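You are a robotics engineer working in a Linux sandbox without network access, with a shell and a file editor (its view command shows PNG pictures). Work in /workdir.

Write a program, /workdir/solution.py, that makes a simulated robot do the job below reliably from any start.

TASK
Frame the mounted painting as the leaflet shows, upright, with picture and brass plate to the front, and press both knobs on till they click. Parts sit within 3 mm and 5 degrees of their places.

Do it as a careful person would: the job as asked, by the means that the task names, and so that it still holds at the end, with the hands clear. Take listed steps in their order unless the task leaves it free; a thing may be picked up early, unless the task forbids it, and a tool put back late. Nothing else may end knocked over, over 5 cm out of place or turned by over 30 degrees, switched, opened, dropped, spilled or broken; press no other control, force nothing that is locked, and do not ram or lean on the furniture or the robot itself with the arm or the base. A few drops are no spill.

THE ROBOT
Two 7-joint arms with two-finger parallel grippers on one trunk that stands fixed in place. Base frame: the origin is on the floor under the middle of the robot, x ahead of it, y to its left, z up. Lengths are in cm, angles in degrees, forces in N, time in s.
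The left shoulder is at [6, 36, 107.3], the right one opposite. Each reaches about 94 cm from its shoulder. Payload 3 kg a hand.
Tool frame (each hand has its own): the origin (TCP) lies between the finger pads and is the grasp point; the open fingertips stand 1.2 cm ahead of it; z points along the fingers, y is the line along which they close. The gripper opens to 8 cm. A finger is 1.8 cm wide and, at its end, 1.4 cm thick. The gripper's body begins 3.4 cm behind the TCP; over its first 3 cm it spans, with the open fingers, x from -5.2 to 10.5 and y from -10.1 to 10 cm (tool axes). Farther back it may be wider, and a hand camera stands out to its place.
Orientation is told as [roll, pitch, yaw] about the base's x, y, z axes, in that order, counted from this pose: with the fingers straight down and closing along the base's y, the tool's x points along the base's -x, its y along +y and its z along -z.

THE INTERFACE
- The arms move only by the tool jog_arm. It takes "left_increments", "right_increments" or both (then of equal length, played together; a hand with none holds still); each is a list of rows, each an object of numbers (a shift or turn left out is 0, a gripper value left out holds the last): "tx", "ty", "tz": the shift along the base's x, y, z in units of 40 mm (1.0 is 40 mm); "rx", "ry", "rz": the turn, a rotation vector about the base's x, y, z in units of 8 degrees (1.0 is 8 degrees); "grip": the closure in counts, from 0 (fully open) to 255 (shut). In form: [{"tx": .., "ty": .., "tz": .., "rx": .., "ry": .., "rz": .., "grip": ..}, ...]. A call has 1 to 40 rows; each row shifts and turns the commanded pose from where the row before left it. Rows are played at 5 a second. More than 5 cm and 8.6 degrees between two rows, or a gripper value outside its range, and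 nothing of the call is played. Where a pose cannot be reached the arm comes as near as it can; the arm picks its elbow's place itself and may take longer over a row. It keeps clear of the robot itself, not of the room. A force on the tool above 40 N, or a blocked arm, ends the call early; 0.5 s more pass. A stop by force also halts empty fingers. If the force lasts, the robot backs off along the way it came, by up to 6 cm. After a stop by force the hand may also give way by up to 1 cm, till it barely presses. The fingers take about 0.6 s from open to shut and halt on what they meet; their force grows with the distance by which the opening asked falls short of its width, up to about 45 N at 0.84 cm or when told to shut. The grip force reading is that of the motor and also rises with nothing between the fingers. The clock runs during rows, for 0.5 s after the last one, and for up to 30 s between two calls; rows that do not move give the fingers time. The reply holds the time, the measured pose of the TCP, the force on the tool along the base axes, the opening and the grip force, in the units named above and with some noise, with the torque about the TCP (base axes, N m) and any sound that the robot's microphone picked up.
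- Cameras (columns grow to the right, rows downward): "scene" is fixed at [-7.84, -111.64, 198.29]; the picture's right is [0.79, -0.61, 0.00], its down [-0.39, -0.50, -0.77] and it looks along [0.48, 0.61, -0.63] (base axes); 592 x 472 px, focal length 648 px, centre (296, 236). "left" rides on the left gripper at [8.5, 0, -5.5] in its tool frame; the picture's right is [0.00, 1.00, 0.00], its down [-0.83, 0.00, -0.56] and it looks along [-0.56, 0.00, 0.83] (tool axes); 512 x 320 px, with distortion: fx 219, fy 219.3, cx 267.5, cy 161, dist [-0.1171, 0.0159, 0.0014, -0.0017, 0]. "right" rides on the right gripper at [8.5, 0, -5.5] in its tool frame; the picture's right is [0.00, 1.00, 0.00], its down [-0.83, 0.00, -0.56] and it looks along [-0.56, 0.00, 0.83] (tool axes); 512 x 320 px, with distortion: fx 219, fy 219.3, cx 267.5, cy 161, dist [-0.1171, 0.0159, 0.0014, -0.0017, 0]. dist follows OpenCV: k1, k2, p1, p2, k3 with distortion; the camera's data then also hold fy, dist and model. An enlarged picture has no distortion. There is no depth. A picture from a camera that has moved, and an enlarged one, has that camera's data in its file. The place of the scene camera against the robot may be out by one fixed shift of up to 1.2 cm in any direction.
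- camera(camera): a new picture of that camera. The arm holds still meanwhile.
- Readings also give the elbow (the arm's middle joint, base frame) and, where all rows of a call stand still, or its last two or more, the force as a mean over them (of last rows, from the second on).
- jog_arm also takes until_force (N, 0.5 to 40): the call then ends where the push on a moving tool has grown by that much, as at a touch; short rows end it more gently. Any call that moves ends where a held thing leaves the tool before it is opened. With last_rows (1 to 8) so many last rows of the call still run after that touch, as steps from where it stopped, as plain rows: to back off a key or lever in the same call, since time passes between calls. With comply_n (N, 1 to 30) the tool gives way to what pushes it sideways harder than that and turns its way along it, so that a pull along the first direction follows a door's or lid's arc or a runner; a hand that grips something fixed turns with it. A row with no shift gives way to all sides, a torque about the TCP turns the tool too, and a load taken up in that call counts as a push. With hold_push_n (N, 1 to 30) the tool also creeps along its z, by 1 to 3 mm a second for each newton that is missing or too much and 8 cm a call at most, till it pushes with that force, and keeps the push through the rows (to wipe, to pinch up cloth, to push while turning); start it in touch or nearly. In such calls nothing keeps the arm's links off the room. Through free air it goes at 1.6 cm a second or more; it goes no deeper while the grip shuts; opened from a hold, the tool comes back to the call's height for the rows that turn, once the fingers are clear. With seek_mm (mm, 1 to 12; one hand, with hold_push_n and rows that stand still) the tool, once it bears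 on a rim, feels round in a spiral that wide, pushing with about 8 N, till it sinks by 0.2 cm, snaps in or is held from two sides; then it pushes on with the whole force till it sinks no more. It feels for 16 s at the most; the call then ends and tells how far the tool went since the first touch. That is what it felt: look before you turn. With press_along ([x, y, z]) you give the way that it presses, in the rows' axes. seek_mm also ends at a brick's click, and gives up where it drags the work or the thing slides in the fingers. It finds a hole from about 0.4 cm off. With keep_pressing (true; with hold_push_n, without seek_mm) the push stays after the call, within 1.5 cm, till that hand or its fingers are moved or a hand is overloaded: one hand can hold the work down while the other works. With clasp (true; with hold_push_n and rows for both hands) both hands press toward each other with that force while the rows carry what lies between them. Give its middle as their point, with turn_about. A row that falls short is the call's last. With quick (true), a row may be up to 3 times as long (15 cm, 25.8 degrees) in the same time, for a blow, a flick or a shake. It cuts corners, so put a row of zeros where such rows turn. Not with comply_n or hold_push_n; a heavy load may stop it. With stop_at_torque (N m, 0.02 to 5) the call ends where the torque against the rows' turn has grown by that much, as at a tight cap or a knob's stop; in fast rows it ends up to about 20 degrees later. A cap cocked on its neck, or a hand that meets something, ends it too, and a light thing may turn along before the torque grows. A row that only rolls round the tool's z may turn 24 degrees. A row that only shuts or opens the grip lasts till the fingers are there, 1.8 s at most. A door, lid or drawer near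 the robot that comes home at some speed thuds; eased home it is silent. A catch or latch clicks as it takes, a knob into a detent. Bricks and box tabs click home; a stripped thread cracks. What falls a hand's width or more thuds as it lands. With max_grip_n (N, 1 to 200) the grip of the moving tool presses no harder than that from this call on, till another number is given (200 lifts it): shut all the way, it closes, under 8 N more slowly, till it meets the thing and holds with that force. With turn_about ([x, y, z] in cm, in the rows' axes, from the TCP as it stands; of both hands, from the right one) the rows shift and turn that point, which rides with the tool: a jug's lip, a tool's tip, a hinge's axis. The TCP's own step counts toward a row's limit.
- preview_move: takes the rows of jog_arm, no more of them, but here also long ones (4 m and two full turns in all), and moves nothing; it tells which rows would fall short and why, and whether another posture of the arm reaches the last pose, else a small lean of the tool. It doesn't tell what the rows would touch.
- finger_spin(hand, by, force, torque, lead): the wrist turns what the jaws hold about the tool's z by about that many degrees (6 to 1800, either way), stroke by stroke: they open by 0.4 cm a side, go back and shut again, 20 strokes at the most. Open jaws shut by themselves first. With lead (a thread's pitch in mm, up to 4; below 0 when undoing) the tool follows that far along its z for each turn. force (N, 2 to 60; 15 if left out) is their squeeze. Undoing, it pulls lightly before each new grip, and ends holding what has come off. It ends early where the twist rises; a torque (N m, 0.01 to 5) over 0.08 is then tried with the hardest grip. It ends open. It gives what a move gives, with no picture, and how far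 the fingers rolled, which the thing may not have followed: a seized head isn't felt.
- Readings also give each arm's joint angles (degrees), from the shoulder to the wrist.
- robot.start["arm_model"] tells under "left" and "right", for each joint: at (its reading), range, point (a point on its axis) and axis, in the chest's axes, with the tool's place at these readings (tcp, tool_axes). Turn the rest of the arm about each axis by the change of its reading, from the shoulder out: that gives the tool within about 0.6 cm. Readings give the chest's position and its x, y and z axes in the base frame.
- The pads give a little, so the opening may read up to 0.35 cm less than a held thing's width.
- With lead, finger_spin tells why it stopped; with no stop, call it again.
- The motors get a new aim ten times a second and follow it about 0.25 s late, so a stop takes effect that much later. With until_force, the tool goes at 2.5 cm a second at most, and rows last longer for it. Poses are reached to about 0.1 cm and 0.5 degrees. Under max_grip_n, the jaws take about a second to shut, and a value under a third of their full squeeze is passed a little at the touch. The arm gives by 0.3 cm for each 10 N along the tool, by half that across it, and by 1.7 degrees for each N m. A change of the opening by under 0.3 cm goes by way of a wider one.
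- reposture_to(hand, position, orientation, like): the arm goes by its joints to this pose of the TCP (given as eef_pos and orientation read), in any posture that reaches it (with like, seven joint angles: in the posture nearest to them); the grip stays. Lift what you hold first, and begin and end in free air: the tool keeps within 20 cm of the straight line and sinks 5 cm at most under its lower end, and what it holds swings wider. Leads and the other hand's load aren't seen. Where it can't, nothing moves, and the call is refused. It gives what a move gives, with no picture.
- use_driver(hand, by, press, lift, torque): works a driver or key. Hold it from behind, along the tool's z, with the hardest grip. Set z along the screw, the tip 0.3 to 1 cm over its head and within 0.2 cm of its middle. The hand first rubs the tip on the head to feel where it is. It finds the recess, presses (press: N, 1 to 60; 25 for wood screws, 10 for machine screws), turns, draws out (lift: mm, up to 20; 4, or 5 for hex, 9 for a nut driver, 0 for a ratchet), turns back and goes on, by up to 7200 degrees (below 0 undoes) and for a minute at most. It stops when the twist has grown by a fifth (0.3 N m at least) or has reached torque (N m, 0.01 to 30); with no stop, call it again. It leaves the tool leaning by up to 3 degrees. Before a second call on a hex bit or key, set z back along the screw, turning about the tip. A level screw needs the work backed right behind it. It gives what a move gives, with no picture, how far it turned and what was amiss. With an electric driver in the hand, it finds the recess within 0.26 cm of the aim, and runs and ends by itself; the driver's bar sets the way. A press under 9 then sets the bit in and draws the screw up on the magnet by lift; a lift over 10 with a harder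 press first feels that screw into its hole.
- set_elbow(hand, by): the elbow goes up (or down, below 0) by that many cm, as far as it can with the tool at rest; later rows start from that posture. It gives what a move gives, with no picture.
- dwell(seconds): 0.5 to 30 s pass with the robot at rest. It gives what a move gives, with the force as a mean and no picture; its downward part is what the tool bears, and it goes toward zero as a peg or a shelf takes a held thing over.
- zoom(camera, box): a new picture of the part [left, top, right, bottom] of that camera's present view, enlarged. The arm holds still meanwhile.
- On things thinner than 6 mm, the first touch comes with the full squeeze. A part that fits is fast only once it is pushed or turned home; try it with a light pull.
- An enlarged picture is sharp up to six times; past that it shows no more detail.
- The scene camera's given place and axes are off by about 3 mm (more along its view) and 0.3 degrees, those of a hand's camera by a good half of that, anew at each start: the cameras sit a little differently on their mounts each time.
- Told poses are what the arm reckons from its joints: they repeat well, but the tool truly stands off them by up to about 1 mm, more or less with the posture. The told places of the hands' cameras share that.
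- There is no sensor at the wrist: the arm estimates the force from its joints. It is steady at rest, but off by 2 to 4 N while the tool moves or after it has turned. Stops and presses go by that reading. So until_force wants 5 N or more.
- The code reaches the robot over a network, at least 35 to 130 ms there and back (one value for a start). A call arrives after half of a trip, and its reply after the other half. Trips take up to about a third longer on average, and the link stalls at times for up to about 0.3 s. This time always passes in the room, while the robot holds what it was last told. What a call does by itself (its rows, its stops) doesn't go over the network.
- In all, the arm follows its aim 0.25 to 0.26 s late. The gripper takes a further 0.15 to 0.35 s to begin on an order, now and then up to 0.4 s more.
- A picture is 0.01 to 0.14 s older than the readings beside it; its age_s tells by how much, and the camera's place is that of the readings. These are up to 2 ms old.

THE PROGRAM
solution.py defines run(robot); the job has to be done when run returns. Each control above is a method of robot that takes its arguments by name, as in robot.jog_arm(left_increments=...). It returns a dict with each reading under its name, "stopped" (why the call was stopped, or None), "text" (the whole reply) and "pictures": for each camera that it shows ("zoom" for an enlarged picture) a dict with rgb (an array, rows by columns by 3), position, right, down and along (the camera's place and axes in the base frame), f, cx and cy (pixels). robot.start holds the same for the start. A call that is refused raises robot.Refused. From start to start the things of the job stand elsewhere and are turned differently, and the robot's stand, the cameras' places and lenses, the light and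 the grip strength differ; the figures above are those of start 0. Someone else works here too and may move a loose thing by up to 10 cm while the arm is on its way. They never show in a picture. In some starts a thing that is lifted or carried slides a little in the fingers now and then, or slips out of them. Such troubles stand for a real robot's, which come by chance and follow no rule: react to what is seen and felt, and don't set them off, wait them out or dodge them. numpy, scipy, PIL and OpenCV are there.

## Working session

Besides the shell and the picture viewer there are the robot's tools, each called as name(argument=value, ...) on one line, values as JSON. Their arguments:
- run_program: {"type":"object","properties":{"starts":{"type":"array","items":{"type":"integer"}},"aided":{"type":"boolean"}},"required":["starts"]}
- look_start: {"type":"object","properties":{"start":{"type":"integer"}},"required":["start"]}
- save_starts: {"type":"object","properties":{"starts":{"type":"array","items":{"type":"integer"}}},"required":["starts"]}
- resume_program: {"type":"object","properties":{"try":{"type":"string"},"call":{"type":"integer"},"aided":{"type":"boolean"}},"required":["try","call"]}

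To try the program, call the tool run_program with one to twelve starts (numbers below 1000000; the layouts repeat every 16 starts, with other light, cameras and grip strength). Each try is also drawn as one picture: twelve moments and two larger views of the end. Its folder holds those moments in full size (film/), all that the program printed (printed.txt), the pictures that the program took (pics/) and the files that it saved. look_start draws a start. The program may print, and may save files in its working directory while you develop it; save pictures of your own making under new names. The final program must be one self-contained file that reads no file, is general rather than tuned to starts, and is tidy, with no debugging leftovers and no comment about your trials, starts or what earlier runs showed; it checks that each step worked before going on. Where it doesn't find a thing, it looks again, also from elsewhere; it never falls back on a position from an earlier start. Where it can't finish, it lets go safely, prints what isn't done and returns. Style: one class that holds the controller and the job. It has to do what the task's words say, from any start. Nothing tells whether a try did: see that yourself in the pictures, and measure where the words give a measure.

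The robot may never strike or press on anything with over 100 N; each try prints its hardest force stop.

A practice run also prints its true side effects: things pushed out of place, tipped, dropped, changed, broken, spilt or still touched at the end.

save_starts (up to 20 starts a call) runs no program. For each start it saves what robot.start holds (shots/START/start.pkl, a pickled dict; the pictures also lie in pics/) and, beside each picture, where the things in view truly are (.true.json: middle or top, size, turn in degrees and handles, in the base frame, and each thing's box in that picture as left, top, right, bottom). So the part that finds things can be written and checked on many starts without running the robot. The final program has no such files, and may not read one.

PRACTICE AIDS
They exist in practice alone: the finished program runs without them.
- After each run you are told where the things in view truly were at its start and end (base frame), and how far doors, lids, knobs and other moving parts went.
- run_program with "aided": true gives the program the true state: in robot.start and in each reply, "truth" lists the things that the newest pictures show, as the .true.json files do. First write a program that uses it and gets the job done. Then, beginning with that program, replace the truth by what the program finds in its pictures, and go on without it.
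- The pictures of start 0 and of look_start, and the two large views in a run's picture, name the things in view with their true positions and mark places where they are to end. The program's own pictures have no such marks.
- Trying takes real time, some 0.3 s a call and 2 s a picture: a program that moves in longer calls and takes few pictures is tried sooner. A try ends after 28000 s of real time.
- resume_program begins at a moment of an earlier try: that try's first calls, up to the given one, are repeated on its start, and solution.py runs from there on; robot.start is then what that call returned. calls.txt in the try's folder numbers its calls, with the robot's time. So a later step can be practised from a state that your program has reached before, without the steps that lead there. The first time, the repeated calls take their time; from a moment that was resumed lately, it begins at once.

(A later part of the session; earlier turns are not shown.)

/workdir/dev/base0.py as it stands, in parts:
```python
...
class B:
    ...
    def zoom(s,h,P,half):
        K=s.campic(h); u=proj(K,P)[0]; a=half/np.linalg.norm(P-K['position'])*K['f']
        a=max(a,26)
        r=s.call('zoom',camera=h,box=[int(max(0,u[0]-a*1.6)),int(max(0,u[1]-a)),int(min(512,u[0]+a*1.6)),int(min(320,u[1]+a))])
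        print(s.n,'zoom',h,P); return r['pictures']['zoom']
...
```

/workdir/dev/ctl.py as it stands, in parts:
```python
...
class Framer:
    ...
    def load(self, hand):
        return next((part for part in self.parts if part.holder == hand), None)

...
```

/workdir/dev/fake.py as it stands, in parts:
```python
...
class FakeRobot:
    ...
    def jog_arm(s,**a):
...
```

```bash
cd /workdir/dev; ./lg 029 95 265 415 260 | cut -c1-260; grep "SURVEY" ../runs/029_start95/log.txt | cut -c1-900; ls ../runs/029_start95 | grep -E "m02[789]|m037|m041"; sed -n 280,290p ../runs/029_start95/calls.txt | cut -c1-300
```

```text
[267 432s] settled 6 miss [ 0.02 0.01 -0.32] [-0.01 -0.15 -0.29]
[268 434s] jog left {'uf': 6} [64.45, -13.16, 95.72] F [0.7, 0.5, 0.8] w 3.17 []
[268 434s] TAP post left [0. 0.] in depth 0.62 foot [ 0. -0.01] [-0.01 -0.15 -0.29]
[269 438s] jog left {'uf': 22} [64.49, -13.18, 94.6] F [-2.9, 1.8, 17.7] w 3.17 []
[273 441s] fit m0273_046_plinth [('plinth', 0.98, 206, ([ 0.03, 0.05, 0. , -0.02, -0.07, 0.31]))] [([ 0.03, 0.02, -0.04, 0.02, -0.02, -0.03])]
[273 441s] m0273_047_post_best 1.05 [ 0.02 -0.01 -0.03 0.18 -0.07 -0.02] 
[273 441s] seat post [ 1.05 -0.03]
[273 441s] === install board
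[273 441s] === slide mount [73.6 16.32 84.5 ]
[273 441s] grip mount left (0, 0) [ 0. 0. 15.55] 0.1
[280 453s] m0280_048_mount_refind 1.0 [ 0.11 -0.1 -0. 0.01 -0.02 -0.11] up 1.0
[282 458s] jog left {'uf': 9} [73.83, 16.3, 91.12] F [-0.8, -1.1, 1.1] w 3.17 []
[283 458s] m0283_049_mount_still 0.99 108 [-0.02 -0.01 0. 0.06 -0.09 -0.26]
[284 459s] hold left mount at [ 0. 0.01 15.52] z [-0. 0. -1.] w 0.13 tool [73.82 16.3 91.12] q [ 7. 38. 11. 87. -8. 56. -34.]
[287 469s] slid [73.07 22.21 84.52] 95.31256797843578
[287 469s] grip board left (0, 42) [ 0. 3. 15.1] 6.0
[291 473s] m0291_050_board_refind 0.99 [ 0.04 -0.23 -0. 0.03 -0.18 -0.04] up 1.0
[293 478s] jog left {'uf': 9} [92.42, 11.47, 90.12] F [-0.3, -0.5, -0.1] w 4.82 []
[294 478s] m0294_051_board_still 0.8 103 [-0.07 -0.05 0. -0.18 0.92 -0.6 ]
[295 481s] jog left {'uf': 9} [85.62, 10.3, 90.79] F [1.6, 1.1, -0.3] w 4.82 []
[296 482s] hold left board at [-0. 2.98 15.17] z [-0. -0. -1.] w 0.2 tool [85.62 10.28 90.79] q [ 17. 56. 3. 62. -19. 44. -50.]
[305 494s] m0305_052_board_best 1.08 [ 0.02 0.01 0.16 -0.01 0.07 -0. ] 
[305 494s] fit m0305_053_board [('board', 1.0, 102, ([ 0.01, 0.05, 0.08, 0.06, -0.01, 0. ])), ('plinth', 0.98, 245, ([ 0.01, -0.03, -0.03, -0.08, -0.1 , -0.01]))] [([ 0.06, -0.04, 0.03, -0.05, -0.04, 0.13])]
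[307 497s] jog left {'uf': 8} [65.58, -3.26, 111.28] F [0.6, -1.1, 0.4] w 0.2 []
[310 497s] m0310_054_board_best 1.08 [ 0.05 -0. 0.11 0. -0.06 0. ] 
[310 497s] fit m0310_055_board [('board', 1.0, 102, ([ 0.01, -0.11, 0.08, 0.06, -0.01, 0. ])), ('plinth', 0.99, 244, ([-0.02, -0.06, -0.03, -0.03, -0.07, 0.04]))] [([ 0.08, -0.13, 0.05, -0.01, 0.03, 0.06])]
[315 503s] settled 5 miss [ 0. -0.01 -0.27] [-0.17 -0.33 0.08]
[316 506s] jog left {'uf': 6} [65.49, -2.58, 110.26] F [-0.2, 1.4, -0.3] w 0.2 []
[317 508s] jog left {'uf': 8} [65.48, -3.08, 109.64] F [-0.9, 0.4, 0.5] w 0.2 []
[320 508s] m0320_056_board_best 1.05 [ 0.11 0.01 0.05 -0.01 -0.07 -0. ] 
[320 508s] fit m0320_057_board [('board', 0.72, 101, ([ 0.01, -0.18, 0.02, -1.04, -0.01, 0. ])), ('plinth', 0.97, 237, ([-0.03, 0.08, 0.04, -0.15, -0.12, 0.09]))] [([ 0.24, -0.04, -0.03, -0.08, 0.13, 0.06])]
[320 508s] fit m0320_058_post [('post', 0.95, 75, ([ 0.02, -0.01, -0. , -0.12, -0.07, 0.63])), ('post', 0.98, 96, ([-0.01, -0.03, 0. , -0.01, 0. , -1.21]))] 
[320 508s] TAP board left [0. 0.] in depth 0.9 foot [-0.05 0.03] [-0.85 0.2 -0.03]
[321 515s] jog left {'uf': 9} [65.54, -3.41, 96.5] F [1.9, -0.8, -1.3] w 0.2 []
[322 515s] fit m0322_059_post [('post', 0.91, 41, ([-0.05, 0.09, -0. , 0.26, 0.02, 4.47])), ('post', 0.96, 61, ([-0.01, 0.02, -0. , 0.17, -0.32, -1.01]))] 
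[326 518s] fit m0326_060_plinth [('plinth', 0.94, 305, ([-0. , -0.01, -0. , 0.11, -0.03, -0.3 ]))] [([-0.03, 0.06, -0.03, -0.13, 0.01, -0.06])]
[326 518s] m0326_061_board_best 1.08 [-0.05 0. 0.07 -0.01 0. 0.03] 
[326 518s] seat board [1.08 0.07]
[326 518s] === install painting
[326 518s] grip painting right (0, 6) [ 0. 0. 15.1] 1.4
[335 532s] m0335_062_painting_refind 0.98 [-0.14 0.16 -0. 0.05 0.1 0.07] up 1.0
[337 536s] jog right {'uf': 9} [83.58, -44.66, 90.77] F [-0.5, 0.0, 1.7] w 3.2 []
[338 536s] m0338_063_painting_still 1.0 106 [ 0.05 0.05 -0. -0.02 -0.05 0.01]
[339 537s] jog right {'uf': 9} [82.78, -44.21, 90.75] F [1.2, 0.5, -1.4] w 3.2 []
[340 539s] hold right painting at [ 0. -0.01 15. ] z [-0. 0. -1.] w 0.13 tool [ 82.79 -44.24 90.76] q [ -7. 51. 1. 66. -2. 61. -70.]
[351 554s] m0351_064_painting_best 1.05 [ 0.12 -0.01 0.12 0. 0.09 -0. ] 
[351 554s] fit m0351_065_painting [('painting', 0.96, 96, ([ 0. , 0.15, 0. , -0.07, 0. , 0. ])), ('plinth', 0.99, 268, ([-0.03, 0.12, -0.02, -0.02, -0.04, 0.08]))] [([-0.03, 0.08, 0.05, 0.1 , 0.07, 0.17])]
[353 557s] jog right {'uf': 8} [64.88, -6.18, 111.07] F [1.3, -0.6, -1.3] w 0.13 []
[356 557s] m0356_066_painting_best 1.06 [ 0.15 -0.01 0.01 0. 0.03 -0. ] 
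[356 557s] fit m0356_067_painting [('painting', 0.99, 106, ([ 0. , 0.16, -0.01, 0.05, -0. , 0. ])), ('plinth', 0.99, 265, ([-0.03, 0.02, -0. , 0. , -0.04, 0.01]))] [([-0.04, 0.1 , 0.05, 0.1 , 0.08, 0.14])]
[360 562s] settled 4 miss [-0.03 0.02 -0.19] [-0.25 -0.07 0.26]
[361 565s] jog right {'uf': 6} [64.75, -6.77, 110.36] F [1.0, -0.1, -0.3] w 0.13 []
[362 568s] jog right {'uf': 8} [64.76, -6.23, 109.58] F [-3.4, -0.4, -0.6] w 0.13 []
[365 568s] m0365_068_painting_best 1.03 [ 0.18 -0.01 -0. 0.01 0.12 -0. ] 
[365 568s] fit m0365_069_painting [('painting', 0.96, 101, ([ 0. , 0.14, -0.01, 0.07, 0. , 0. ])), ('plinth', 0.99, 238, ([ 0.01, -0.04, 0.02, -0.05, -0.07, -0.02]))] [([-0.03, 0.08, 0.04, 0.1 , 0.06, 0.11])]
[365 568s] fit m0365_070_post [('post', 0.98, 84, ([ 0.01, -0. , -0. , -0.03, -0.04, -0.06])), ('post', 1.0, 58, ([ 0.01, -0.01, 0. , -0.01, -0.01, -0.13]))] 
[365 568s] TAP painting right [0. 0.] in depth 0.87 foot [-0.03 -0.1 ] [-0.05 -0.04 -0.11]
[366 574s] jog right {'uf': 9} [64.86, -6.16, 96.57] F [0.5, 0.9, 1.5] w 0.13 []
[367 574s] fit m0367_071_post [('post', 0.89, 79, ([-0.01, -0.12, -0. , 0.08, 0.12, -0.7 ])), ('post', 0.62, 47, ([ 0.01, 0. , -0. , 0.68, -0. , -3.45]))] 
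[371 577s] fit m0371_072_plinth [('plinth', 0.93, 374, ([ 0.04, -0.02, -0.01, -0.05, -0.02, -0.1 ]))] [([0.01, 0.04, 0.05, 0.13, 0.1 , 0.17])]
[371 577s] m0371_073_painting_best 1.08 [ 0. -0. 0.1 0.01 0.11 -0.04] 
[371 577s] seat painting [1.08 0.1 ]
[371 577s] === install mount
[371 577s] grip mount left (0, 0) [ 0. 0. 15.55] 1.1
[379 588s] m0379_074_mount_refind 0.0 [-0. 0. 0. 0. -0. -0.] up 1.0
[379 588s] TROUBLE the mount is not where it was ['grip', 'grip', 'refind', 'hush', 'refind']
[405 627s] SURVEY 15 [('leaflet', [104.8, -20.7, 88.2]), ('plinth', [64.6, -6.2, 76.1]), ('block', [91.1, 8.4, 76.3]), ('block', [83.3, -44.6, 76.3]), ('pane', [73.0, -51.6, 84.5]), ('rail', [60.2, -46.0, 75.7]), ('knob', [68.1, -38.0, 76.1]), ('knob', [66.0, 
[405 627s] === install mount
[405 627s] grip mount left (0, 0) [ 0. 0. 15.55] 1.0
[410 639s] m0410_075_mount_refind 0.97 [-0.14 -0.04 -0. -0.03 -0.01 0.13] up 1.0
[412 644s] jog left {'uf': 9} [73.39, 16.18, 91.13] F [1.2, 1.2, 1.4] w 3.17 []
[413 644s] m0413_076_mount_still 1.0 106 [-0.02 0.01 0. -0.03 -0. -0.01]
[414 645s] hold left mount at [-0. -0.01 15.54] z [-0. 0. -1.] w 0.13 tool [73.39 16.19 91.13] q [ -0. 39. 22. 88. -18. 57. -148.]
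[25 36s] SURVEY 15 [('leaflet', [104.7, -20.6, 88.2]), ('plinth', [77.3, -16.1, 76.2]), ('pane', [72.9, -51.6, 84.5]), ('mount', [73.6, 16.3, 84.5]), ('board', [92.4, 8.7, 84.5]), ('painting', [83.6, -44.7, 84.5]), ('rail', [60.9, -16.4, 75.7]), ('post', [68.5, -31.7, 76.6]), ('post', [74.0, 3.6, 76.6]), ('knob', [69.1, -9.4, 76.1]), ('knob', [68.4, -18.0, 76.1])]
[405 627s] SURVEY 15 [('leaflet', [104.8, -20.7, 88.2]), ('plinth', [64.6, -6.2, 76.1]), ('block', [91.1, 8.4, 76.3]), ('block', [83.3, -44.6, 76.3]), ('pane', [73.0, -51.6, 84.5]), ('rail', [60.2, -46.0, 75.7]), ('knob', [68.1, -38.0, 76.1]), ('knob', [66.0, -46.2, 76.1]), ('mount', [73.5, 16.5, 84.5])]
m0273_046_plinth.jpg
m0273_046_plinth.pkl
m0273_047_post_best.jpg
m0273_047_post_best.pkl
m0280_048_mount_refind.jpg
m0280_048_mount_refind.pkl
m0283_049_mount_still.jpg
m0291_050_board_refind.jpg
m0291_050_board_refind.pkl
m0294_051_board_still.jpg
m0371_072_plinth.jpg
m0371_072_plinth.pkl
m0371_073_painting_best.jpg
m0371_073_painting_best.pkl
m0379_074_mount_refind.jpg
m0379_074_mount_refind.pkl
m0410_075_mount_refind.jpg
m0410_075_mount_refind.pkl
m0413_076_mount_still.jpg
280 453.3 s zoom
281 454.2 s jog_arm
282 457.5 s jog_arm
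283 457.6 s zoom
284 458.8 s jog_arm
285 466.4 s jog_arm
286 467.6 s jog_arm
287 468.9 s jog_arm
288 470.2 s jog_arm
289 471.3 s reposture_to
290 473.3 s reposture_to
```

```bash
cd /workdir/runs/029_start95; python3 -c "
import cv2,numpy as np
ims=[cv2.resize(cv2.imread(f),(640,400)) for f in ['m0280_048_mount_refind.jpg','m0291_050_board_refind.jpg','m0379_074_mount_refind.jpg','m0410_075_mount_refind.jpg']]
cv2.imwrite('/tmp/a.png',np.vstack([np.hstack(ims[:2]),np.hstack(ims[2:])]))"; ls; ls film | head -20
```

```text
calls.txt
film
film.png
log.txt
m0001_001_openpads.jpg
m0001_001_openpads.pkl
m0002_002_openpads.jpg
m0002_002_openpads.pkl
m0031_003_plinth_refind.jpg
m0031_003_plinth_refind.pkl
m0036_004_rail_refind.jpg
m0036_004_rail_refind.pkl
m0042_005_post_refind.jpg
m0042_005_post_refind.pkl
m0050_006_post_refind.jpg
m0050_006_post_refind.pkl
m0059_007_knob_refind.jpg
m0059_007_knob_refind.pkl
m0064_008_knob_refind.jpg
m0064_008_knob_refind.pkl
m0067_009_rail_refind.jpg
m0067_009_rail_refind.pkl
m0070_010_rail_still.jpg
m0080_011_rail_refind.jpg
m0080_011_rail_refind.pkl
m0088_012_post_refind.jpg
m0088_012_post_refind.pkl
m0091_013_post_still.jpg
m0102_014_post_refind.jpg
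m0102_014_post_refind.pkl
m0110_015_knob_refind.jpg
m0110_015_knob_refind.pkl
m0113_016_knob_still.jpg
m0123_017_knob_refind.jpg
m0123_017_knob_refind.pkl
m0126_018_knob_refind.jpg
m0126_018_knob_refind.pkl
m0129_019_knob_still.jpg
m0139_020_knob_refind.jpg
m0139_020_knob_refind.pkl
m0144_021_plinth_refind.jpg
m0144_021_plinth_refind.pkl
m0147_022_plinth_still.jpg
m0152_023_plinth_refind.jpg
m0152_023_plinth_refind.pkl
m0160_024_post_refind.jpg
m0160_024_post_refind.pkl
m0163_025_post_still.jpg
m0171_026_post_best.jpg
m0171_026_post_best.pkl
m0171_027_post_best.jpg
m0171_027_post_best.pkl
m0176_028_post_best.jpg
m0176_028_post_best.pkl
m0176_029_post_best.jpg
m0176_029_post_best.pkl
m0194_030_post_best.jpg
m0194_030_post_best.pkl
m0194_031_post.jpg
m0194_031_post.pkl
m0199_032_post_best.jpg
m0199_032_post_best.pkl
m0199_033_post.jpg
m0199_033_post.pkl
m0211_034_plinth.jpg
m0211_034_plinth.pkl
m0211_035_post_best.jpg
m0211_035_post_best.pkl
m0217_036_post_refind.jpg
m0217_036_post_refind.pkl
m0220_037_post_still.jpg
m0227_038_post_best.jpg
m0227_038_post_best.pkl
m0227_039_post_best.jpg
m0227_039_post_best.pkl
m0238_040_post_best.jpg
m0238_040_post_best.pkl
m0238_041_post_best.jpg
m0238_041_post_best.pkl
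m0256_042_post_best.jpg
m0256_042_post_best.pkl
m0256_043_post.jpg
m0256_043_post.pkl
m0261_044_post_best.jpg
m0261_044_post_best.pkl
m0261_045_post.jpg
m0261_045_post.pkl
m0273_046_plinth.jpg
m0273_046_plinth.pkl
m0273_047_post_best.jpg
m0273_047_post_best.pkl
m0280_048_mount_refind.jpg
m0280_048_mount_refind.pkl
m0283_049_mount_still.jpg
m0291_050_board_refind.jpg
m0291_050_board_refind.pkl
m0294_051_board_still.jpg
m0305_052_board_best.jpg
m0305_052_board_best.pkl
m0305_053_board.jpg
m0305_053_board.pkl
m0310_054_board_best.jpg
m0310_054_board_best.pkl
m0310_055_board.jpg
m0310_055_board.pkl
m0320_056_board_best.jpg
m0320_056_board_best.pkl
m0320_057_board.jpg
m0320_057_board.pkl
m0320_058_post.jpg
m0320_058_post.pkl
m0322_059_post.jpg
m0322_059_post.pkl
m0326_060_plinth.jpg
m0326_060_plinth.pkl
m0326_061_board_best.jpg
m0326_061_board_best.pkl
m0335_062_painting_refind.jpg
m0335_062_painting_refind.pkl
m0338_063_painting_still.jpg
m0351_064_painting_best.jpg
m0351_064_painting_best.pkl
m0351_065_painting.jpg
m0351_065_painting.pkl
m0356_066_painting_best.jpg
m0356_066_painting_best.pkl
m0356_067_painting.jpg
m0356_067_painting.pkl
m0365_068_painting_best.jpg
m0365_068_painting_best.pkl
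m0365_069_painting.jpg
m0365_069_painting.pkl
m0365_070_post.jpg
m0365_070_post.pkl
m0367_071_post.jpg
m0367_071_post.pkl
m0371_072_plinth.jpg
m0371_072_plinth.pkl
m0371_073_painting_best.jpg
m0371_073_painting_best.pkl
m0379_074_mount_refind.jpg
m0379_074_mount_refind.pkl
m0410_075_mount_refind.jpg
m0410_075_mount_refind.pkl
m0413_076_mount_still.jpg
m0428_077_mount_best.jpg
m0428_077_mount_best.pkl
m0428_078_mount.jpg
m0428_078_mount.pkl
m0433_079_mount_best.jpg
m0433_079_mount_best.pkl
m0433_080_mount.jpg
m0433_080_mount.pkl
m0446_081_mount_best.jpg
m0446_081_mount_best.pkl
m0446_082_mount.jpg
m0446_082_mount.pkl
m0446_083_post.jpg
m0446_083_post.pkl
m0448_084_post.jpg
m0448_084_post.pkl
m0452_085_plinth.jpg
m0452_085_plinth.pkl
m0452_086_mount_best.jpg
m0452_086_mount_best.pkl
m0460_087_pane_refind.jpg
m0460_087_pane_refind.pkl
m0463_088_pane_still.jpg
m0476_089_pane_best.jpg
m0476_089_pane_best.pkl
m0476_090_pane.jpg
m0476_090_pane.pkl
m0481_091_pane_best.jpg
m0481_091_pane_best.pkl
m0481_092_pane.jpg
m0481_092_pane.pkl
m0490_093_pane_best.jpg
m0490_093_pane_best.pkl
m0490_094_pane.jpg
m0490_094_pane.pkl
m0490_095_post.jpg
m0490_095_post.pkl
m0492_096_post.jpg
m0492_096_post.pkl
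m0496_097_plinth.jpg
m0496_097_plinth.pkl
m0496_098_pane_best.jpg
m0496_098_pane_best.pkl
m0504_099_rail_refind.jpg
m0504_099_rail_refind.pkl
m0507_100_rail_still.jpg
m0518_101_rail_best.jpg
m0518_101_rail_best.pkl
m0518_102_rail.jpg
m0518_102_rail.pkl
m0522_103_rail_best.jpg
m0522_103_rail_best.pkl
m0522_104_rail.jpg
m0522_104_rail.pkl
m0528_105_rail_best.jpg
m0528_105_rail_best.pkl
m0528_106_rail.jpg
m0528_106_rail.pkl
m0528_107_post.jpg
m0528_107_post.pkl
m0533_108_plinth.jpg
m0533_108_plinth.pkl
m0533_109_rail_best.jpg
m0533_109_rail_best.pkl
m0542_110_knob_refind.jpg
m0542_110_knob_refind.pkl
m0545_111_knob_still.jpg
m0557_112_knob_best.jpg
m0557_112_knob_best.pkl
m0557_113_knob.jpg
m0557_113_knob.pkl
m0561_114_knob_best.jpg
m0561_114_knob_best.pkl
m0561_115_knob.jpg
m0561_115_knob.pkl
m0570_116_plinth.jpg
m0570_116_plinth.pkl
m0570_117_knob_best.jpg
m0570_117_knob_best.pkl
m0578_118_knob_refind.jpg
m0578_118_knob_refind.pkl
m0581_119_knob_still.jpg
m0592_120_knob_best.jpg
m0592_120_knob_best.pkl
m0592_121_knob.jpg
m0592_121_knob.pkl
m0596_122_knob_best.jpg
m0596_122_knob_best.pkl
m0596_123_knob.jpg
m0596_123_knob.pkl
m0611_124_plinth.jpg
m0611_124_plinth.pkl
m0611_125_knob_best.jpg
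m0611_125_knob_best.pkl
m0622_126_plinth.jpg
m0622_126_plinth.pkl
m0622_127_knob_best.jpg
m0622_127_knob_best.pkl
m0624_128_plinth.jpg
m0624_128_plinth.pkl
m0624_129_knob_best.jpg
m0624_129_knob_best.pkl
pics
printed.txt
solution.py
state_152.pkl
state_211.pkl
state_273.pkl
state_326.pkl
state_371.pkl
state_379.pkl
state_405.pkl
state_452.pkl
state_496.pkl
state_533.pkl
state_570.pkl
survey_25.pkl
survey_405.pkl
00_0s.png
01_65s.png
02_86s.png
03_128s.png
04_164s.png
05_232s.png
06_295s.png
07_407s.png
08_503s.png
09_693s.png
10_812s.png
11_948s.png
```

View /tmp/a.png

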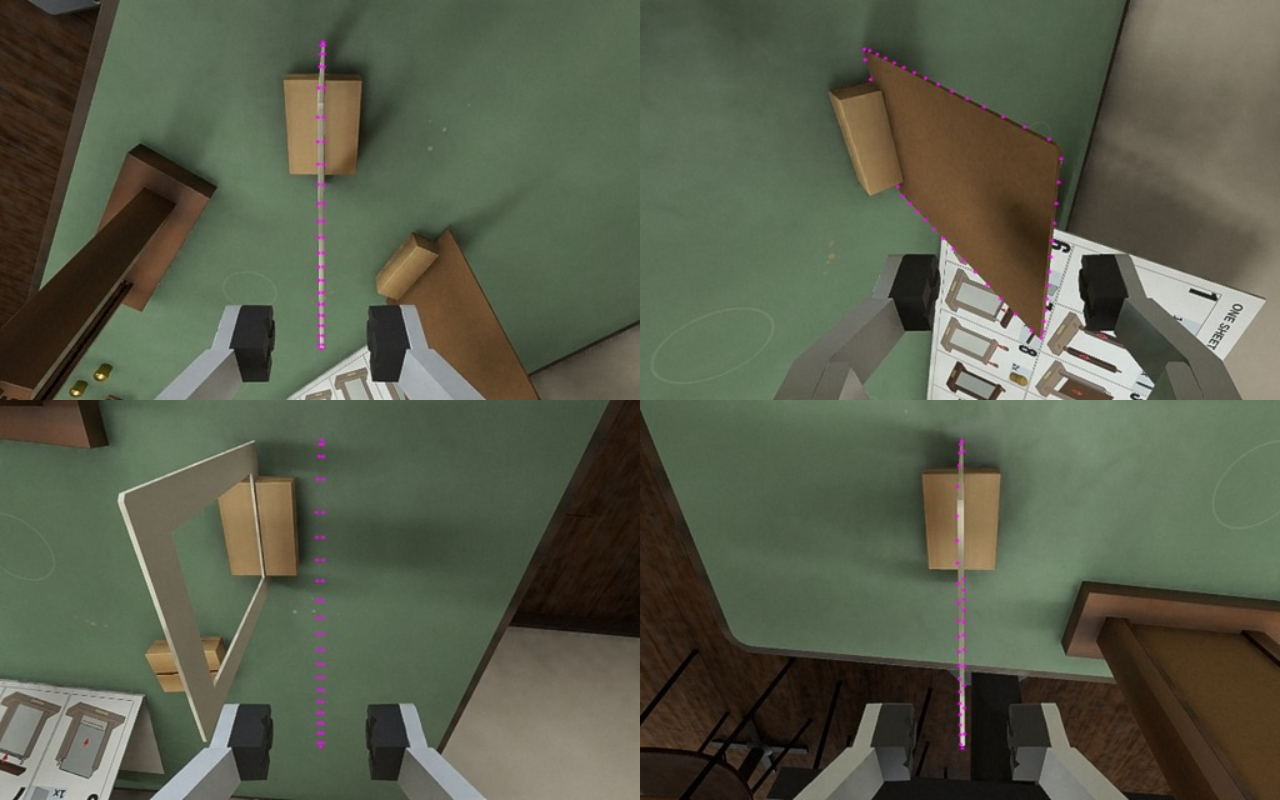

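```bash
cd /workdir/runs/029_start95; python3 -c "
import cv2,numpy as np
ims=[cv2.imread('film/'+f) for f in ['07_407s.png','08_503s.png']]
print(ims[0].shape)
cv2.imwrite('/tmp/a.png',np.hstack(ims))"; cd ..; grep -H -A0 -E "=== slide|slid \[" 02[0-9]_*/log.txt | cut -c1-140; grep -H "TROUBLE" 02[7-9]_*/log.txt | cut -c1-150
```

```text
(400, 640, 3)
020_start48/log.txt:[305 509s] === slide mount [74.89 18.74 84.5 ]
--
020_start48/log.txt:[334 555s] === slide mount [74.88 18.75 84.5 ]
--
020_start48/log.txt:[346 577s] slid [69.15 20.43 84.68] -15.803491005891818
--
020_start51/log.txt:[210 364s] === slide pane [ 65.65 -41.35  84.5 ]
--
020_start51/log.txt:[224 392s] slid [ 66.9  -47.35  84.62] -77.71256667030427
--
021_start51/log.txt:[216 370s] === slide pane [ 65.61 -41.33  84.5 ]
--
021_start51/log.txt:[230 398s] slid [ 66.92 -47.23  84.52] -77.90488712535404
--
021_start63/log.txt:[354 644s] === slide mount [73.62 16.27 84.5 ]
--
021_start63/log.txt:[369 669s] slid [67.8  14.63 84.55] 15.188479622171775
--
021_start64/log.txt:[286 457s] === slide mount [74.86 18.68 84.5 ]
--
021_start64/log.txt:[300 477s] slid [70.81 18.51 84.66] 4.7062852404194775
--
021_start65/log.txt:[271 448s] === slide mount [71.92 16.9  84.5 ]
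--
021_start65/log.txt:[285 471s] slid [66.5  14.38 84.77] 25.10209470032655
--
021_start66/log.txt:[165 297s] === slide pane [ 67.87 -46.32  84.49]
--
021_start66/log.txt:[177 316s] slid [ 71.57 -47.78  84.6 ] -22.500174533013826
--
021_start66/log.txt:[201 355s] === slide pane [ 71.31 -47.93  84.6 ]
--
021_start66/log.txt:[212 376s] slid [ 73.16 -48.68  84.61] -23.296509329094434
--
021_start66/log.txt:[402 740s] === slide pane [ 72.69 -48.68  84.59]
--
021_start66/log.txt:[413 763s] slid [ 74.52 -49.43  84.57] -23.20628330012658
--
021_start67/log.txt:[303 520s] === slide pane [ 65.71 -41.24  84.5 ]
--
021_start67/log.txt:[317 548s] slid [ 67.16 -47.17  84.59] -77.50139628325026
--
021_start72/log.txt:[275 450s] === slide pane [ 65.18 -42.47  84.5 ]
--
021_start72/log.txt:[289 474s] slid [ 68.56 -47.35  84.55] -55.901570924734415
--
023_start49/log.txt:[271 462s] === slide mount [71.87 16.91 84.5 ]
--
023_start49/log.txt:[287 493s] slid [66.49 14.31 84.59] 25.196159811622806
--
023_start51/log.txt:[217 377s] === slide pane [ 65.58 -41.31  84.5 ]
--
023_start51/log.txt:[231 405s] slid [ 66.87 -47.17  84.66] -78.20977423576085
--
023_start67/log.txt:[215 354s] === slide pane [ 65.69 -41.21  84.5 ]
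--
023_start67/log.txt:[229 380s] slid [ 66.98 -47.15  84.67] -77.30628330012657
--
023_start79/log.txt:[380 667s] === slide mount [73.73 16.19 84.49]
--
023_start79/log.txt:[395 693s] slid [67.87 14.74 84.61] 14.986031805946158
--
023_start80/log.txt:[367 624s] === slide mount [74.87 18.68 84.5 ]
--
023_start80/log.txt:[382 648s] slid [70.81 18.19 84.67] 4.799999999999995
--
028_start51/log.txt:[258 490s] === slide pane [ 65.44 -41.26  84.5 ]
--
028_start51/log.txt:[273 518s] slid [ 68.54 -48.68  84.79] -68.05220889938356
--
028_start51/log.txt:[335 607s] === slide mount [75.65 13.29 84.5 ]
--
028_start51/log.txt:[349 630s] slid [69.67 13.69 84.6 ] -3.402443946116255
--
028_start64/log.txt:[512 879s] === slide mount [74.85 18.59 84.5 ]
--
028_start64/log.txt:[524 901s] slid [70.91 18.24 84.59] 4.5000000000000036
--
028_start81/log.txt:[359 612s] === slide mount [71.97 16.97 84.5 ]
--
028_start81/log.txt:[374 635s] slid [66.47 14.37 84.74] 25.40593584935071
--
028_start83/log.txt:[275 498s] === slide pane [ 65.65 -41.13  84.5 ]
--
028_start83/log.txt:[289 525s] slid [ 70.99 -49.67  84.75] -58.010472847425135
--
028_start83/log.txt:[347 612s] === slide mount [75.74 13.4  84.5 ]
--
028_start83/log.txt:[361 637s] slid [69.88 14.84 84.65] -13.613966087057044
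--
028_start84/log.txt:[349 632s] === slide mount [71.47  9.42 84.51]
--
028_start84/log.txt:[361 655s] slid [66.29 12.44 84.67] -29.489527152574837
--
028_start84/log.txt:[396 699s] === slide pane [ 77.69 -42.75  84.5 ]
--
028_start84/log.txt:[411 725s] slid [ 71.83 -44.18  84.47] 12.908382466525373
--
028_start88/log.txt:[331 583s] === slide pane [ 65.3  -42.47  84.49]
--
028_start88/log.txt:[344 610s] slid [ 68.64 -47.32  84.63] -55.8
--
029_start67/log.txt:[291 493s] === slide pane [ 65.7  -41.19  84.5 ]
--
029_start67/log.txt:[305 519s] slid [ 68.8  -48.6   84.57] -67.30418890929421
--
029_start67/log.txt:[364 603s] === slide mount [75.62 13.36 84.5 ]
--
029_start67/log.txt:[378 626s] slid [69.77 14.69 84.77] -13.518855414319662
--
029_start88/log.txt:[267 450s] === slide pane [ 65.2  -42.39  84.5 ]
--
029_start88/log.txt:[281 475s] slid [ 71.69 -46.91  84.8 ] -35.205237173663676
--
029_start92/log.txt:[280 501s] === slide mount [77.96 17.52 84.5 ]
--
029_start92/log.txt:[294 527s] slid [74.19 18.92 84.66] -20.807854527918984
--
029_start95/log.txt:[273 441s] === slide mount [73.6  16.32 84.5 ]
--
029_start95/log.txt:[287 469s] slid [73.07 22.21 84.52] 95.31256797843578
--
029_start96/log.txt:[281 460s] === slide mount [74.88 18.63 84.5 ]
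--
029_start96/log.txt:[296 487s] slid [69.01 20.09 84.75] -15.21256797843577
--
029_start97/log.txt:[355 610s] === slide mount [71.93 16.92 84.49]
--
029_start97/log.txt:[370 634s] slid [66.49 14.46 84.58] 25.1
028_start64/log.txt:[113 216s] TROUBLE the fingers missed the rail ['park', 'park', 'pick', 'grip', 'grip']
028_start64/log.txt:[400 680s] TROUBLE the board is nowhere to be seen []
028_start64/log.txt:[472 807s] TROUBLE the board is nowhere to be seen []
028_start67/log.txt:[82 172s] TROUBLE no hand can get at the post ['park', 'park', 'pick', 'grip', 'grip']
028_start67/log.txt:[168 333s] TROUBLE there is no room for the post ['take_stock', 'park', 'park']
028_start67/log.txt:[204 390s] TROUBLE there is no room for the post ['take_stock', 'park', 'park']
028_start67/log.txt:[255 466s] TROUBLE there is no room for the post ['take_stock', 'park', 'park']
028_start67/log.txt:[294 525s] TROUBLE there is no room for the post ['take_stock', 'park', 'park']
028_start67/log.txt:[333 585s] TROUBLE there is no room for the post ['take_stock', 'park', 'park']
028_start67/log.txt:[375 651s] TROUBLE there is no room for the post ['take_stock', 'park', 'park']
028_start67/log.txt:[409 707s] TROUBLE there is no room for the post ['take_stock', 'park', 'park']
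028_start67/log.txt:[448 768s] TROUBLE there is no room for the post ['take_stock', 'park', 'park']
028_start67/log.txt:[487 826s] TROUBLE there is no room for the post ['take_stock', 'park', 'park']
028_start67/log.txt:[531 893s] TROUBLE there is no room for the post ['take_stock', 'park', 'park']
028_start67/log.txt:[576 972s] TROUBLE there is no room for the post ['take_stock', 'park', 'park']
028_start67/log.txt:[576 972s] TROUBLE there is no room for the post ['park', 'park']
028_start67/log.txt:[576 972s] TROUBLE there is no room for the post ['park', 'park']
028_start81/log.txt:[116 229s] TROUBLE the rail slipped out of the right hand ['park', 'park', 'pick', 'glide', 'check_loads']
028_start82/log.txt:[140 266s] TROUBLE the knob slipped out of the right hand ['park', 'park', 'pick', 'glide', 'check_loads']
028_start82/log.txt:[598 978s] TROUBLE the knob is not where it was ['grip', 'grip', 'refind', 'hush', 'refind']
028_start83/log.txt:[135 259s] TROUBLE the knob is not where it was ['grip', 'grip', 'refind', 'hush', 'refind']
028_start84/log.txt:[320 587s] TROUBLE the board is nowhere to be seen []
028_start84/log.txt:[551 914s] TROUBLE the pane jams in its grooves ['install', 'install', 'push_home']
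028_start84/log.txt:[593 974s] TROUBLE the pane jams in its grooves ['install', 'install', 'push_home']
028_start84/log.txt:[636 1040s] TROUBLE the pane jams in its grooves ['install', 'install', 'push_home']
028_start85/log.txt:[241 414s] TROUBLE the post slipped out of the right hand ['meet', 'travel', '<genexpr>', 'swing', 'check_loads']
028_start85/log.txt:[282 486s] TROUBLE the post slipped out of the right hand ['present', 'fetch', 'pick', 'glide', 'check_loads']
028_start85/log.txt:[617 980s] TROUBLE the knob slipped out of the right hand ['present', 'travel', '<genexpr>', 'swing', 'check_loads']
028_start85/log.txt:[690 1124s] TROUBLE the frame stood in the way of the knob ['present', 'fetch', 'park', 'park', 'turn_frame_away']
028_start85/log.txt:[721 1176s] TROUBLE the knob doesn't lie as it seemed to ['park', 'park', 'pick', 'grip', 'grip']
028_start86/log.txt:[270 517s] TROUBLE the left hand missed the post ['install', 'install', 'present', 'fetch', 'hand_over']
028_start86/log.txt:[306 572s] TROUBLE the left hand missed the post ['install', 'install', 'present', 'fetch', 'hand_over']
028_start86/log.txt:[333 616s] TROUBLE the left hand missed the post ['install', 'install', 'present', 'fetch', 'hand_over']
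028_start86/log.txt:[354 648s] TROUBLE the hands find no way to pass the post ['install', 'present', 'fetch', 'hand_over', 'meet']
028_start86/log.txt:[400 714s] TROUBLE the right hand missed the post ['install', 'install', 'present', 'fetch', 'hand_over']
028_start86/log.txt:[427 752s] TROUBLE the right hand missed the post ['install', 'install', 'present', 'fetch', 'hand_over']
028_start86/log.txt:[455 797s] TROUBLE the right hand missed the post ['install', 'install', 'present', 'fetch', 'hand_over']
028_start86/log.txt:[532 905s] TROUBLE the post is not in its place ['install', 'install', 'confirm']
028_start86/log.txt:[596 1046s] TROUBLE the post is nowhere to be seen []
028_start86/log.txt:[659 1208s] TROUBLE the post is nowhere to be seen []
028_start86/log.txt:[736 1426s] TROUBLE no hand can get at the post ['park', 'park', 'pick', 'grip', 'grip']
028_start86/log.txt:[767 1490s] TROUBLE no hand can get at the post ['park', 'park', 'pick', 'grip', 'grip']
028_start86/log.txt:[798 1562s] TROUBLE no hand can get at the post ['park', 'park', 'pick', 'grip', 'grip']
028_start87/log.txt:[117 234s] TROUBLE the rail is not where it was ['grip', 'grip', 'refind', 'hush', 'refind']
028_start88/log.txt:[158 287s] TROUBLE something lies where nothing was ['place_plinth', 'park', 'park']
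028_start88/log.txt:[403 692s] TROUBLE the board is nowhere to be seen []
028_start88/log.txt:[481 839s] TROUBLE the board is nowhere to be seen []
028_start88/log.txt:[545 952s] TROUBLE the board is nowhere to be seen []
028_start88/log.txt:[606 1062s] TROUBLE the board is nowhere to be seen []
028_start88/log.txt:[675 1193s] TROUBLE the board is nowhere to be seen []
028_start88/log.txt:[743 1312s] TROUBLE the board is nowhere to be seen []
028_start88/log.txt:[806 1429s] TROUBLE the board is nowhere to be seen []
028_start88/log.txt:[867 1544s] TROUBLE the board is nowhere to be seen []
028_start88/log.txt:[932 1663s] TROUBLE the board is nowhere to be seen []
028_start88/log.txt:[994 1772s] TROUBLE the board is nowhere to be seen []
028_start88/log.txt:[1054 1881s] TROUBLE the board is nowhere to be seen []
028_start88/log.txt:[1125 2012s] TROUBLE the board is nowhere to be seen []
028_start88/log.txt:[1202 2165s] TROUBLE the board is nowhere to be seen []
028_start89/log.txt:[241 424s] TROUBLE the post is not where it was ['grip', 'grip', 'refind', 'hush', 'refind']
029_start67/log.txt:[75 144s] TROUBLE the rail slipped out of the right hand ['set_down', 'travel', '<genexpr>', 'swing', 'check_loads']
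029_start67/log.txt:[179 312s] TROUBLE something lies where nothing was ['place_plinth', 'park', 'park']
029_start88/log.txt:[113 202s] TROUBLE the knob doesn't lie as it seemed to ['park', 'park', 'pick', 'grip', 'grip']
029_start90/log.txt:[169 289s] TROUBLE the post slipped out of the right hand ['meet', 'travel', '<genexpr>', 'swing', 'check_loads']
029_start90/log.txt:[211 366s] TROUBLE the post slipped out of the right hand ['present', 'fetch', 'pick', 'glide', 'check_loads']
029_start90/log.txt:[639 982s] TROUBLE the knob is not where it was ['grip', 'grip', 'refind', 'hush', 'refind']
029_start91/log.txt:[76 144s] TROUBLE the rail is not where it was ['grip', 'grip', 'refind', 'hush', 'refind']
029_start92/log.txt:[384 655s] TROUBLE the mount is not where it was ['grip', 'grip', 'refind', 'hush', 'refind']
029_start93/log.txt:[141 248s] TROUBLE the fingers missed the knob ['park', 'park', 'pick', 'grip', 'grip']
029_start94/log.txt:[131 239s] TROUBLE the knob slipped out of the left hand ['park', 'park', 'set_down', 'glide', 'check_loads']
029_start95/log.txt:[379 588s] TROUBLE the mount is not where it was ['grip', 'grip', 'refind', 'hush', 'refind']
029_start97/log.txt:[75 145s] TROUBLE the rail slipped out of the right hand ['park', 'park', 'pick', 'glide', 'check_loads']
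029_start97/log.txt:[118 218s] TROUBLE the rail slipped out of the right hand ['park', 'park', 'pick', 'glide', 'check_loads']
029_start98/log.txt:[237 416s] TROUBLE the post slipped out of the right hand ['meet', 'travel', '<genexpr>', 'swing', 'check_loads']
```

View /tmp/a.png

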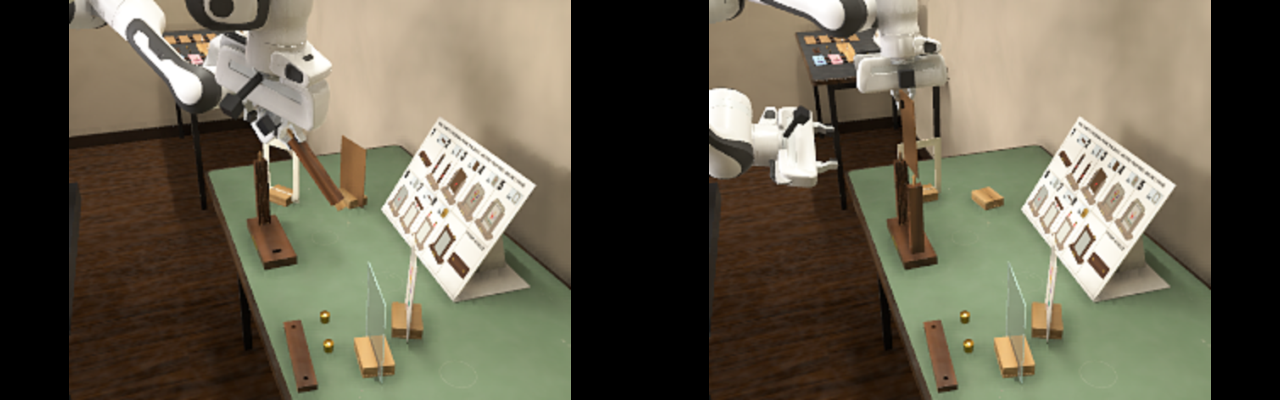

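```bash
cd /workdir/dev; ./lg 029 92 280 300 200; ./lg 029 92 376 425 200 | cut -c1-200; grep "SURVEY" ../runs/029_start92/log.txt | grep -o "('mount', [^)]*)"; ls ../runs/029_start92 | grep -E "m02[89]|m038"; sed -n 290,298p ../runs/029_start92/calls.txt; ls ../runs/029_start95/pics | sed -n 1,400p | tr '\n' ' ' | cut -c1-1500
```

```text
[280 501s] fit m0280_046_plinth [('plinth', 0.97, 209, ([ 0.09, 0.02, -0.01, -0.04, -0.11, 0.21]))] [([ 0.07, 0.04, 0. , 0.03, -0.03, 0. ])]
[280 501s] m0280_047_post_best 1.05 [ 0.02 -0. 0.02 0.07 0.1 0.02] 
[280 501s] seat post [1.05 0.02]
[280 501s] === install board
[280 501s] === slide mount [77.96 17.52 84.5 ]
[280 501s] grip mount left (0, 0) [ 0. 0. 15.55] 1.0
[287 512s] m0287_048_mount_refind 0.97 [-0.17 -0.48 0. -0.08 0.4 -0.5 ] up 1.0
[289 517s] jog left {'uf': 9} [78.02, 17.09, 91.1] F [0.2, -0.5, 0.7] w 3.2 []
[290 517s] m0290_049_mount_still 0.96 107 [ 0.06 0.14 -0. 0.02 -0.13 -0.11]
[291 519s] hold left mount at [ 0. 0.02 15.53] z [-0. 0. -1.] w 0.15 tool [78.02 17.09 91.13] q [ 14. 46. 0. 72. 0. 63. -67.]
[294 527s] slid [74.19 18.92 84.66] -20.807854527918984
[294 527s] grip board left (0, 36) [ 0. 3. 15.1] 4.7
[298 532s] m0298_050_board_refind 0.93 [-0.14 -0.17 -0. 0.02 -0.05 0.44] up 1.0
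[300 536s] jog left {'uf': 9} [89.7, 12.14, 90.28] F [0.2, 1.0, 0.4] w 4.81 []
[376 642s] fit m0376_072_plinth [('plinth', 0.94, 372, ([ 0.05, -0.07, -0. , -0.08, -0.09, -0.01]))] [([-0.02, 0.02, 0.08, 0.13, 0.13, 0.12])]
[376 642s] m0376_073_painting_best 0.97 [-0.07 0.01 0.16 -0.01 -0.01 -0.02] 
[376 642s] seat painting [0.97 0.16]
[376 642s] === install mount
[376 642s] grip mount left (0, 0) [ 0. 0. 15.55] 1.0
[384 655s] m0384_074_mount_refind 0.0 [ 0. -0. 0. -0. -0. 0.] up 1.0
[384 655s] TROUBLE the mount is not where it was ['grip', 'grip', 'refind', 'hush', 'refind']
[411 698s] SURVEY 15 [('leaflet', [104.2, -21.8, 88.2]), ('plinth', [64.3, -5.8, 76.0]), ('block', [85.5, -42.3, 76.3]), ('pane', [68.2, -43.0, 84.5]), ('rail', [62.1, 18.0, 75.7]), ('knob', [76.0, -6
[411 698s] === install mount
[411 698s] grip mount left (0, 0) [ 0. 0. 15.55] 0.7
[416 712s] m0416_075_mount_refind 0.97 [-0.1 -0.11 0. 0.03 0.1 -0.34] up 1.0
[418 717s] jog left {'uf': 9} [78.0, 17.83, 91.17] F [0.4, -1.1, 0.8] w 3.23 []
[419 717s] m0419_076_mount_still 0.98 108 [-0. -0. 0. -0.04 -0.1 -0.08]
[420 719s] hold left mount at [-0. 0.05 15.59] z [ 0. 0. -1.] w 0.15 tool [78.01 17.82 91.19] q [ 9. 47. 8. 72. -7. 64. -93.]
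('mount', [78.0, 17.5, 84.5])
('mount', [77.9, 18.0, 84.5])
m0280_046_plinth.jpg
m0280_046_plinth.pkl
m0280_047_post_best.jpg
m0280_047_post_best.pkl
m0287_048_mount_refind.jpg
m0287_048_mount_refind.pkl
m0290_049_mount_still.jpg
m0298_050_board_refind.jpg
m0298_050_board_refind.pkl
m0384_074_mount_refind.jpg
m0384_074_mount_refind.pkl
290 517.3 s zoom
291 518.6 s jog_arm
292 524.5 s jog_arm
293 525.8 s jog_arm
294 527.0 s jog_arm
295 528.2 s jog_arm
296 530.4 s reposture_to
297 531.6 s reposture_to
298 531.7 s zoom
000_left.json 000_left.png 000_right.json 000_right.png 000_scene.json 000_scene.png 001_zoom.json 001_zoom.png 002_zoom.json 002_zoom.png 006_zoom.json 006_zoom.png 009_zoom.json 009_zoom.png 014_zoom.json 014_zoom.png 018_zoom.json 018_zoom.png 023_zoom.json 023_zoom.png 027_zoom.json 027_zoom.png 034_zoom.json 034_zoom.png 038_zoom.json 038_zoom.png 040_zoom.json 040_zoom.png 044_zoom.json 044_zoom.png 048_zoom.json 048_zoom.png 052_zoom.json 052_zoom.png 058_zoom.json 058_zoom.png 062_zoom.json 062_zoom.png 069_zoom.json 069_zoom.png 073_zoom.json 073_zoom.png 077_zoom.json 077_zoom.png 079_zoom.json 079_zoom.png 083_zoom.json 083_zoom.png 086_zoom.json 086_zoom.png 092_zoom.json 092_zoom.png 098_zoom.json 098_zoom.png 107_zoom.json 107_zoom.png 111_zoom.json 111_zoom.png 118_zoom.json 118_zoom.png 124_zoom.json 124_zoom.png 133_zoom.json 133_zoom.png 136_zoom.json 136_zoom.png 142_zoom.json 142_zoom.png 147_zoom.json 147_zoom.png 151_zoom.json 151_zoom.png 154_zoom.json 154_zoom.png 160_zoom.json 160_zoom.png 165_zoom.json 165_zoom.png 171_zoom.json 171_zoom.png 174_zoom.json 174_zoom.png 180_zoom.json 180_zoom.png 189_zoom.json 189_zoom.png 192_zoom.json 192_zoom.png 201_zoom.json 201_zoom.png 202_zoom.json 202_zoom.png 206_zoom.json 206_zoom.png 223_zoom.json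 223_zoom.png 224_zoom.json 224_zoom.png 225_zoom.json 225_zoom.png 229_zoom.json 229_zoom.png 230_zoom.json 230_zoom.png 231_zoom.json 231_zoom.png 243_zoom.json 243_zoom.png 244_zoom.json 244_zoom.png 250_zoom.js
```

```bash
cd /workdir; cp solution.py dev/sol_debug_v9.py; cat > solution.py <<'E'
import numpy as np, cv2
def run(robot):
    ims=[]
    def shot(tag,r=None):
        z=robot.zoom(camera="scene",box=[380,60,540,190])
        ims.append(cv2.resize(np.asarray(z["pictures"]["zoom"]["rgb"])[...,::-1],(400,325)))
        print(tag,z["left_eef_pos"],z["left_orientation"],'F',z["left_force"],'T',z["left_ft_torque"],'w',z["left_grip_width"],z["left_finger_force"], r and r["stopped"])
    s=robot.camera(camera="scene"); cv2.imwrite("whole.png",np.asarray(s["pictures"]["scene"]["rgb"])[...,::-1])
    shot("start")
    shot("turn",robot.jog_arm(left_increments=[{"rz":80/34/8}]*34))
    for k in range(3):
        shot("slide",robot.jog_arm(left_increments=[{"tx":-0.55/9/4,"ty":5.9/9/4}]*3))
    shot("open",robot.jog_arm(left_increments=[{"grip":170}]))
    cv2.imwrite("strip.png",np.vstack([np.hstack(ims[:3]),np.hstack(ims[3:])]))
E
cat runs/029_start95/pics/000_scene.json | head -c 600; python3 -c "
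import json,numpy as np
j=json.load(open('/workdir/runs/029_start95/pics/000_scene.json'))
p=np.array([73.6,19,84])-j['position']; print(j['cx']+j['f']*p@j['right']/(p@j['along']), j['cy']+j['f']*p@j['down']/(p@j['along']))"
```

```text
{"position": [38.13, -121.18, 152.07], "right": [0.9473, -0.3203, 0.0], "down": [-0.153, -0.4523, -0.8786], "along": [0.2815, 0.8323, -0.4775], "f": 648.4, "cx": 296.0, "cy": 236.0, "age_s": 0.101}249.96946690213275 199.23715602390763
```

```bash
cd /workdir; sed -i 's/box=\[380,60,540,190\]/box=[180,130,330,255]/' solution.py
```

```text
(no output)
```

resume_program(try="029_start95", call=284)

```text
start 95: the program crashed; ended at 459 s after 2 calls; force stops 0; side effects: fr mount is still touched; picture: runs/030_start95/film.png
truly, at the start (base frame, cm): frame plinth middle [77.2, -16.1, 76.2], turned -86.0 degrees; grooved post middle [74.2, 3.5, 76.6], turned -87.0 degrees; grooved post middle [68.7, -31.6, 76.6], turned -89.0 degrees; clear pane middle [72.9, -51.6, 84.5], turned -101.0 degrees; window mount middle [73.7, 16.2, 84.5], turned -55.0 degrees; mounted painting middle [83.5, -44.6, 84.5], turned -115.0 degrees; backing board middle [92.3, 8.6, 84.5], turned -80.0 degrees; top rail middle [61.0, -16.4, 75.7], turned -97.0 degrees; brass knob middle [69.1, -9.5, 76.1], turned -71.0 degrees; brass knob middle [68.3, -17.9, 76.1], turned -85.0 degrees; slotted block middle [73.5, 16.1, 76.3], turned -55.0 degrees; slotted block middle [73.0, -51.6, 76.3], turned -101.0 degrees; slotted block middle [83.3, -44.6, 76.3], turned -115.0 degrees
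truly, at the end (base frame, cm): frame plinth middle [64.5, -6.2, 76.2], turned -90.0 degrees; grooved post middle [64.6, 0.7, 86.6], turned -90.0 degrees; grooved post middle [64.5, -13.1, 86.6], turned 89.0 degrees; clear pane middle [72.9, -51.6, 84.5], turned -101.0 degrees; window mount middle [73.7, 16.2, 84.5], turned -54.0 degrees; mounted painting middle [83.5, -44.6, 84.5], turned -115.0 degrees; backing board middle [92.3, 8.6, 84.5], turned -80.0 degrees; top rail middle [60.1, -45.9, 75.7], turned -97.0 degrees; brass knob middle [68.0, -37.9, 76.1], turned -117.0 degrees; brass knob middle [65.9, -46.1, 76.1], turned -85.0 degrees; slotted block middle [73.5, 16.1, 76.3], turned -55.0 degrees; slotted block middle [92.2, 8.5, 76.3], turned -80.0 degrees
Traceback (most recent call last):
  File "solution.py", line 9, in run
    shot("start")
    ~~~~^^^^^^^^^
  File "solution.py", line 7, in shot
    print(tag,z["left_eef_pos"],z["left_orientation"],'F',z["left_force"],'T',z["left_ft_torque"],'w',z["left_grip_width"],z["left_finger_force"], r and r["stopped"])
              ~^^^^^^^^^^^^^^^^
KeyError: 'left_eef_pos'
```

```bash
cd /workdir; cat > solution.py <<'E'
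import numpy as np, cv2
def run(robot):
    ims=[]
    def shot(tag,z):
        p=robot.zoom(camera="scene",box=[180,130,330,255])
        ims.append(cv2.resize(np.asarray(p["pictures"]["zoom"]["rgb"])[...,::-1],(420,350)))
        print(tag,z["left_eef_pos"],z["left_orientation"],'F',z["left_force"],'T',z["left_ft_torque"],'w',z["left_grip_width"],z["left_finger_force"], z.get("stopped"))
    shot("start",robot.start)
    shot("turn",robot.jog_arm(left_increments=[{"rz":60/26/8}]*26))
    for k in range(3):
        shot("slide",robot.jog_arm(left_increments=[{"tx":-0.55/9/4,"ty":5.9/9/4}]*3))
    shot("open",robot.jog_arm(left_increments=[{"grip":170}]))
    cv2.imwrite("strip.png",np.vstack([np.hstack(ims[:3]),np.hstack(ims[3:])]))
E
```

```text
(no output)
```

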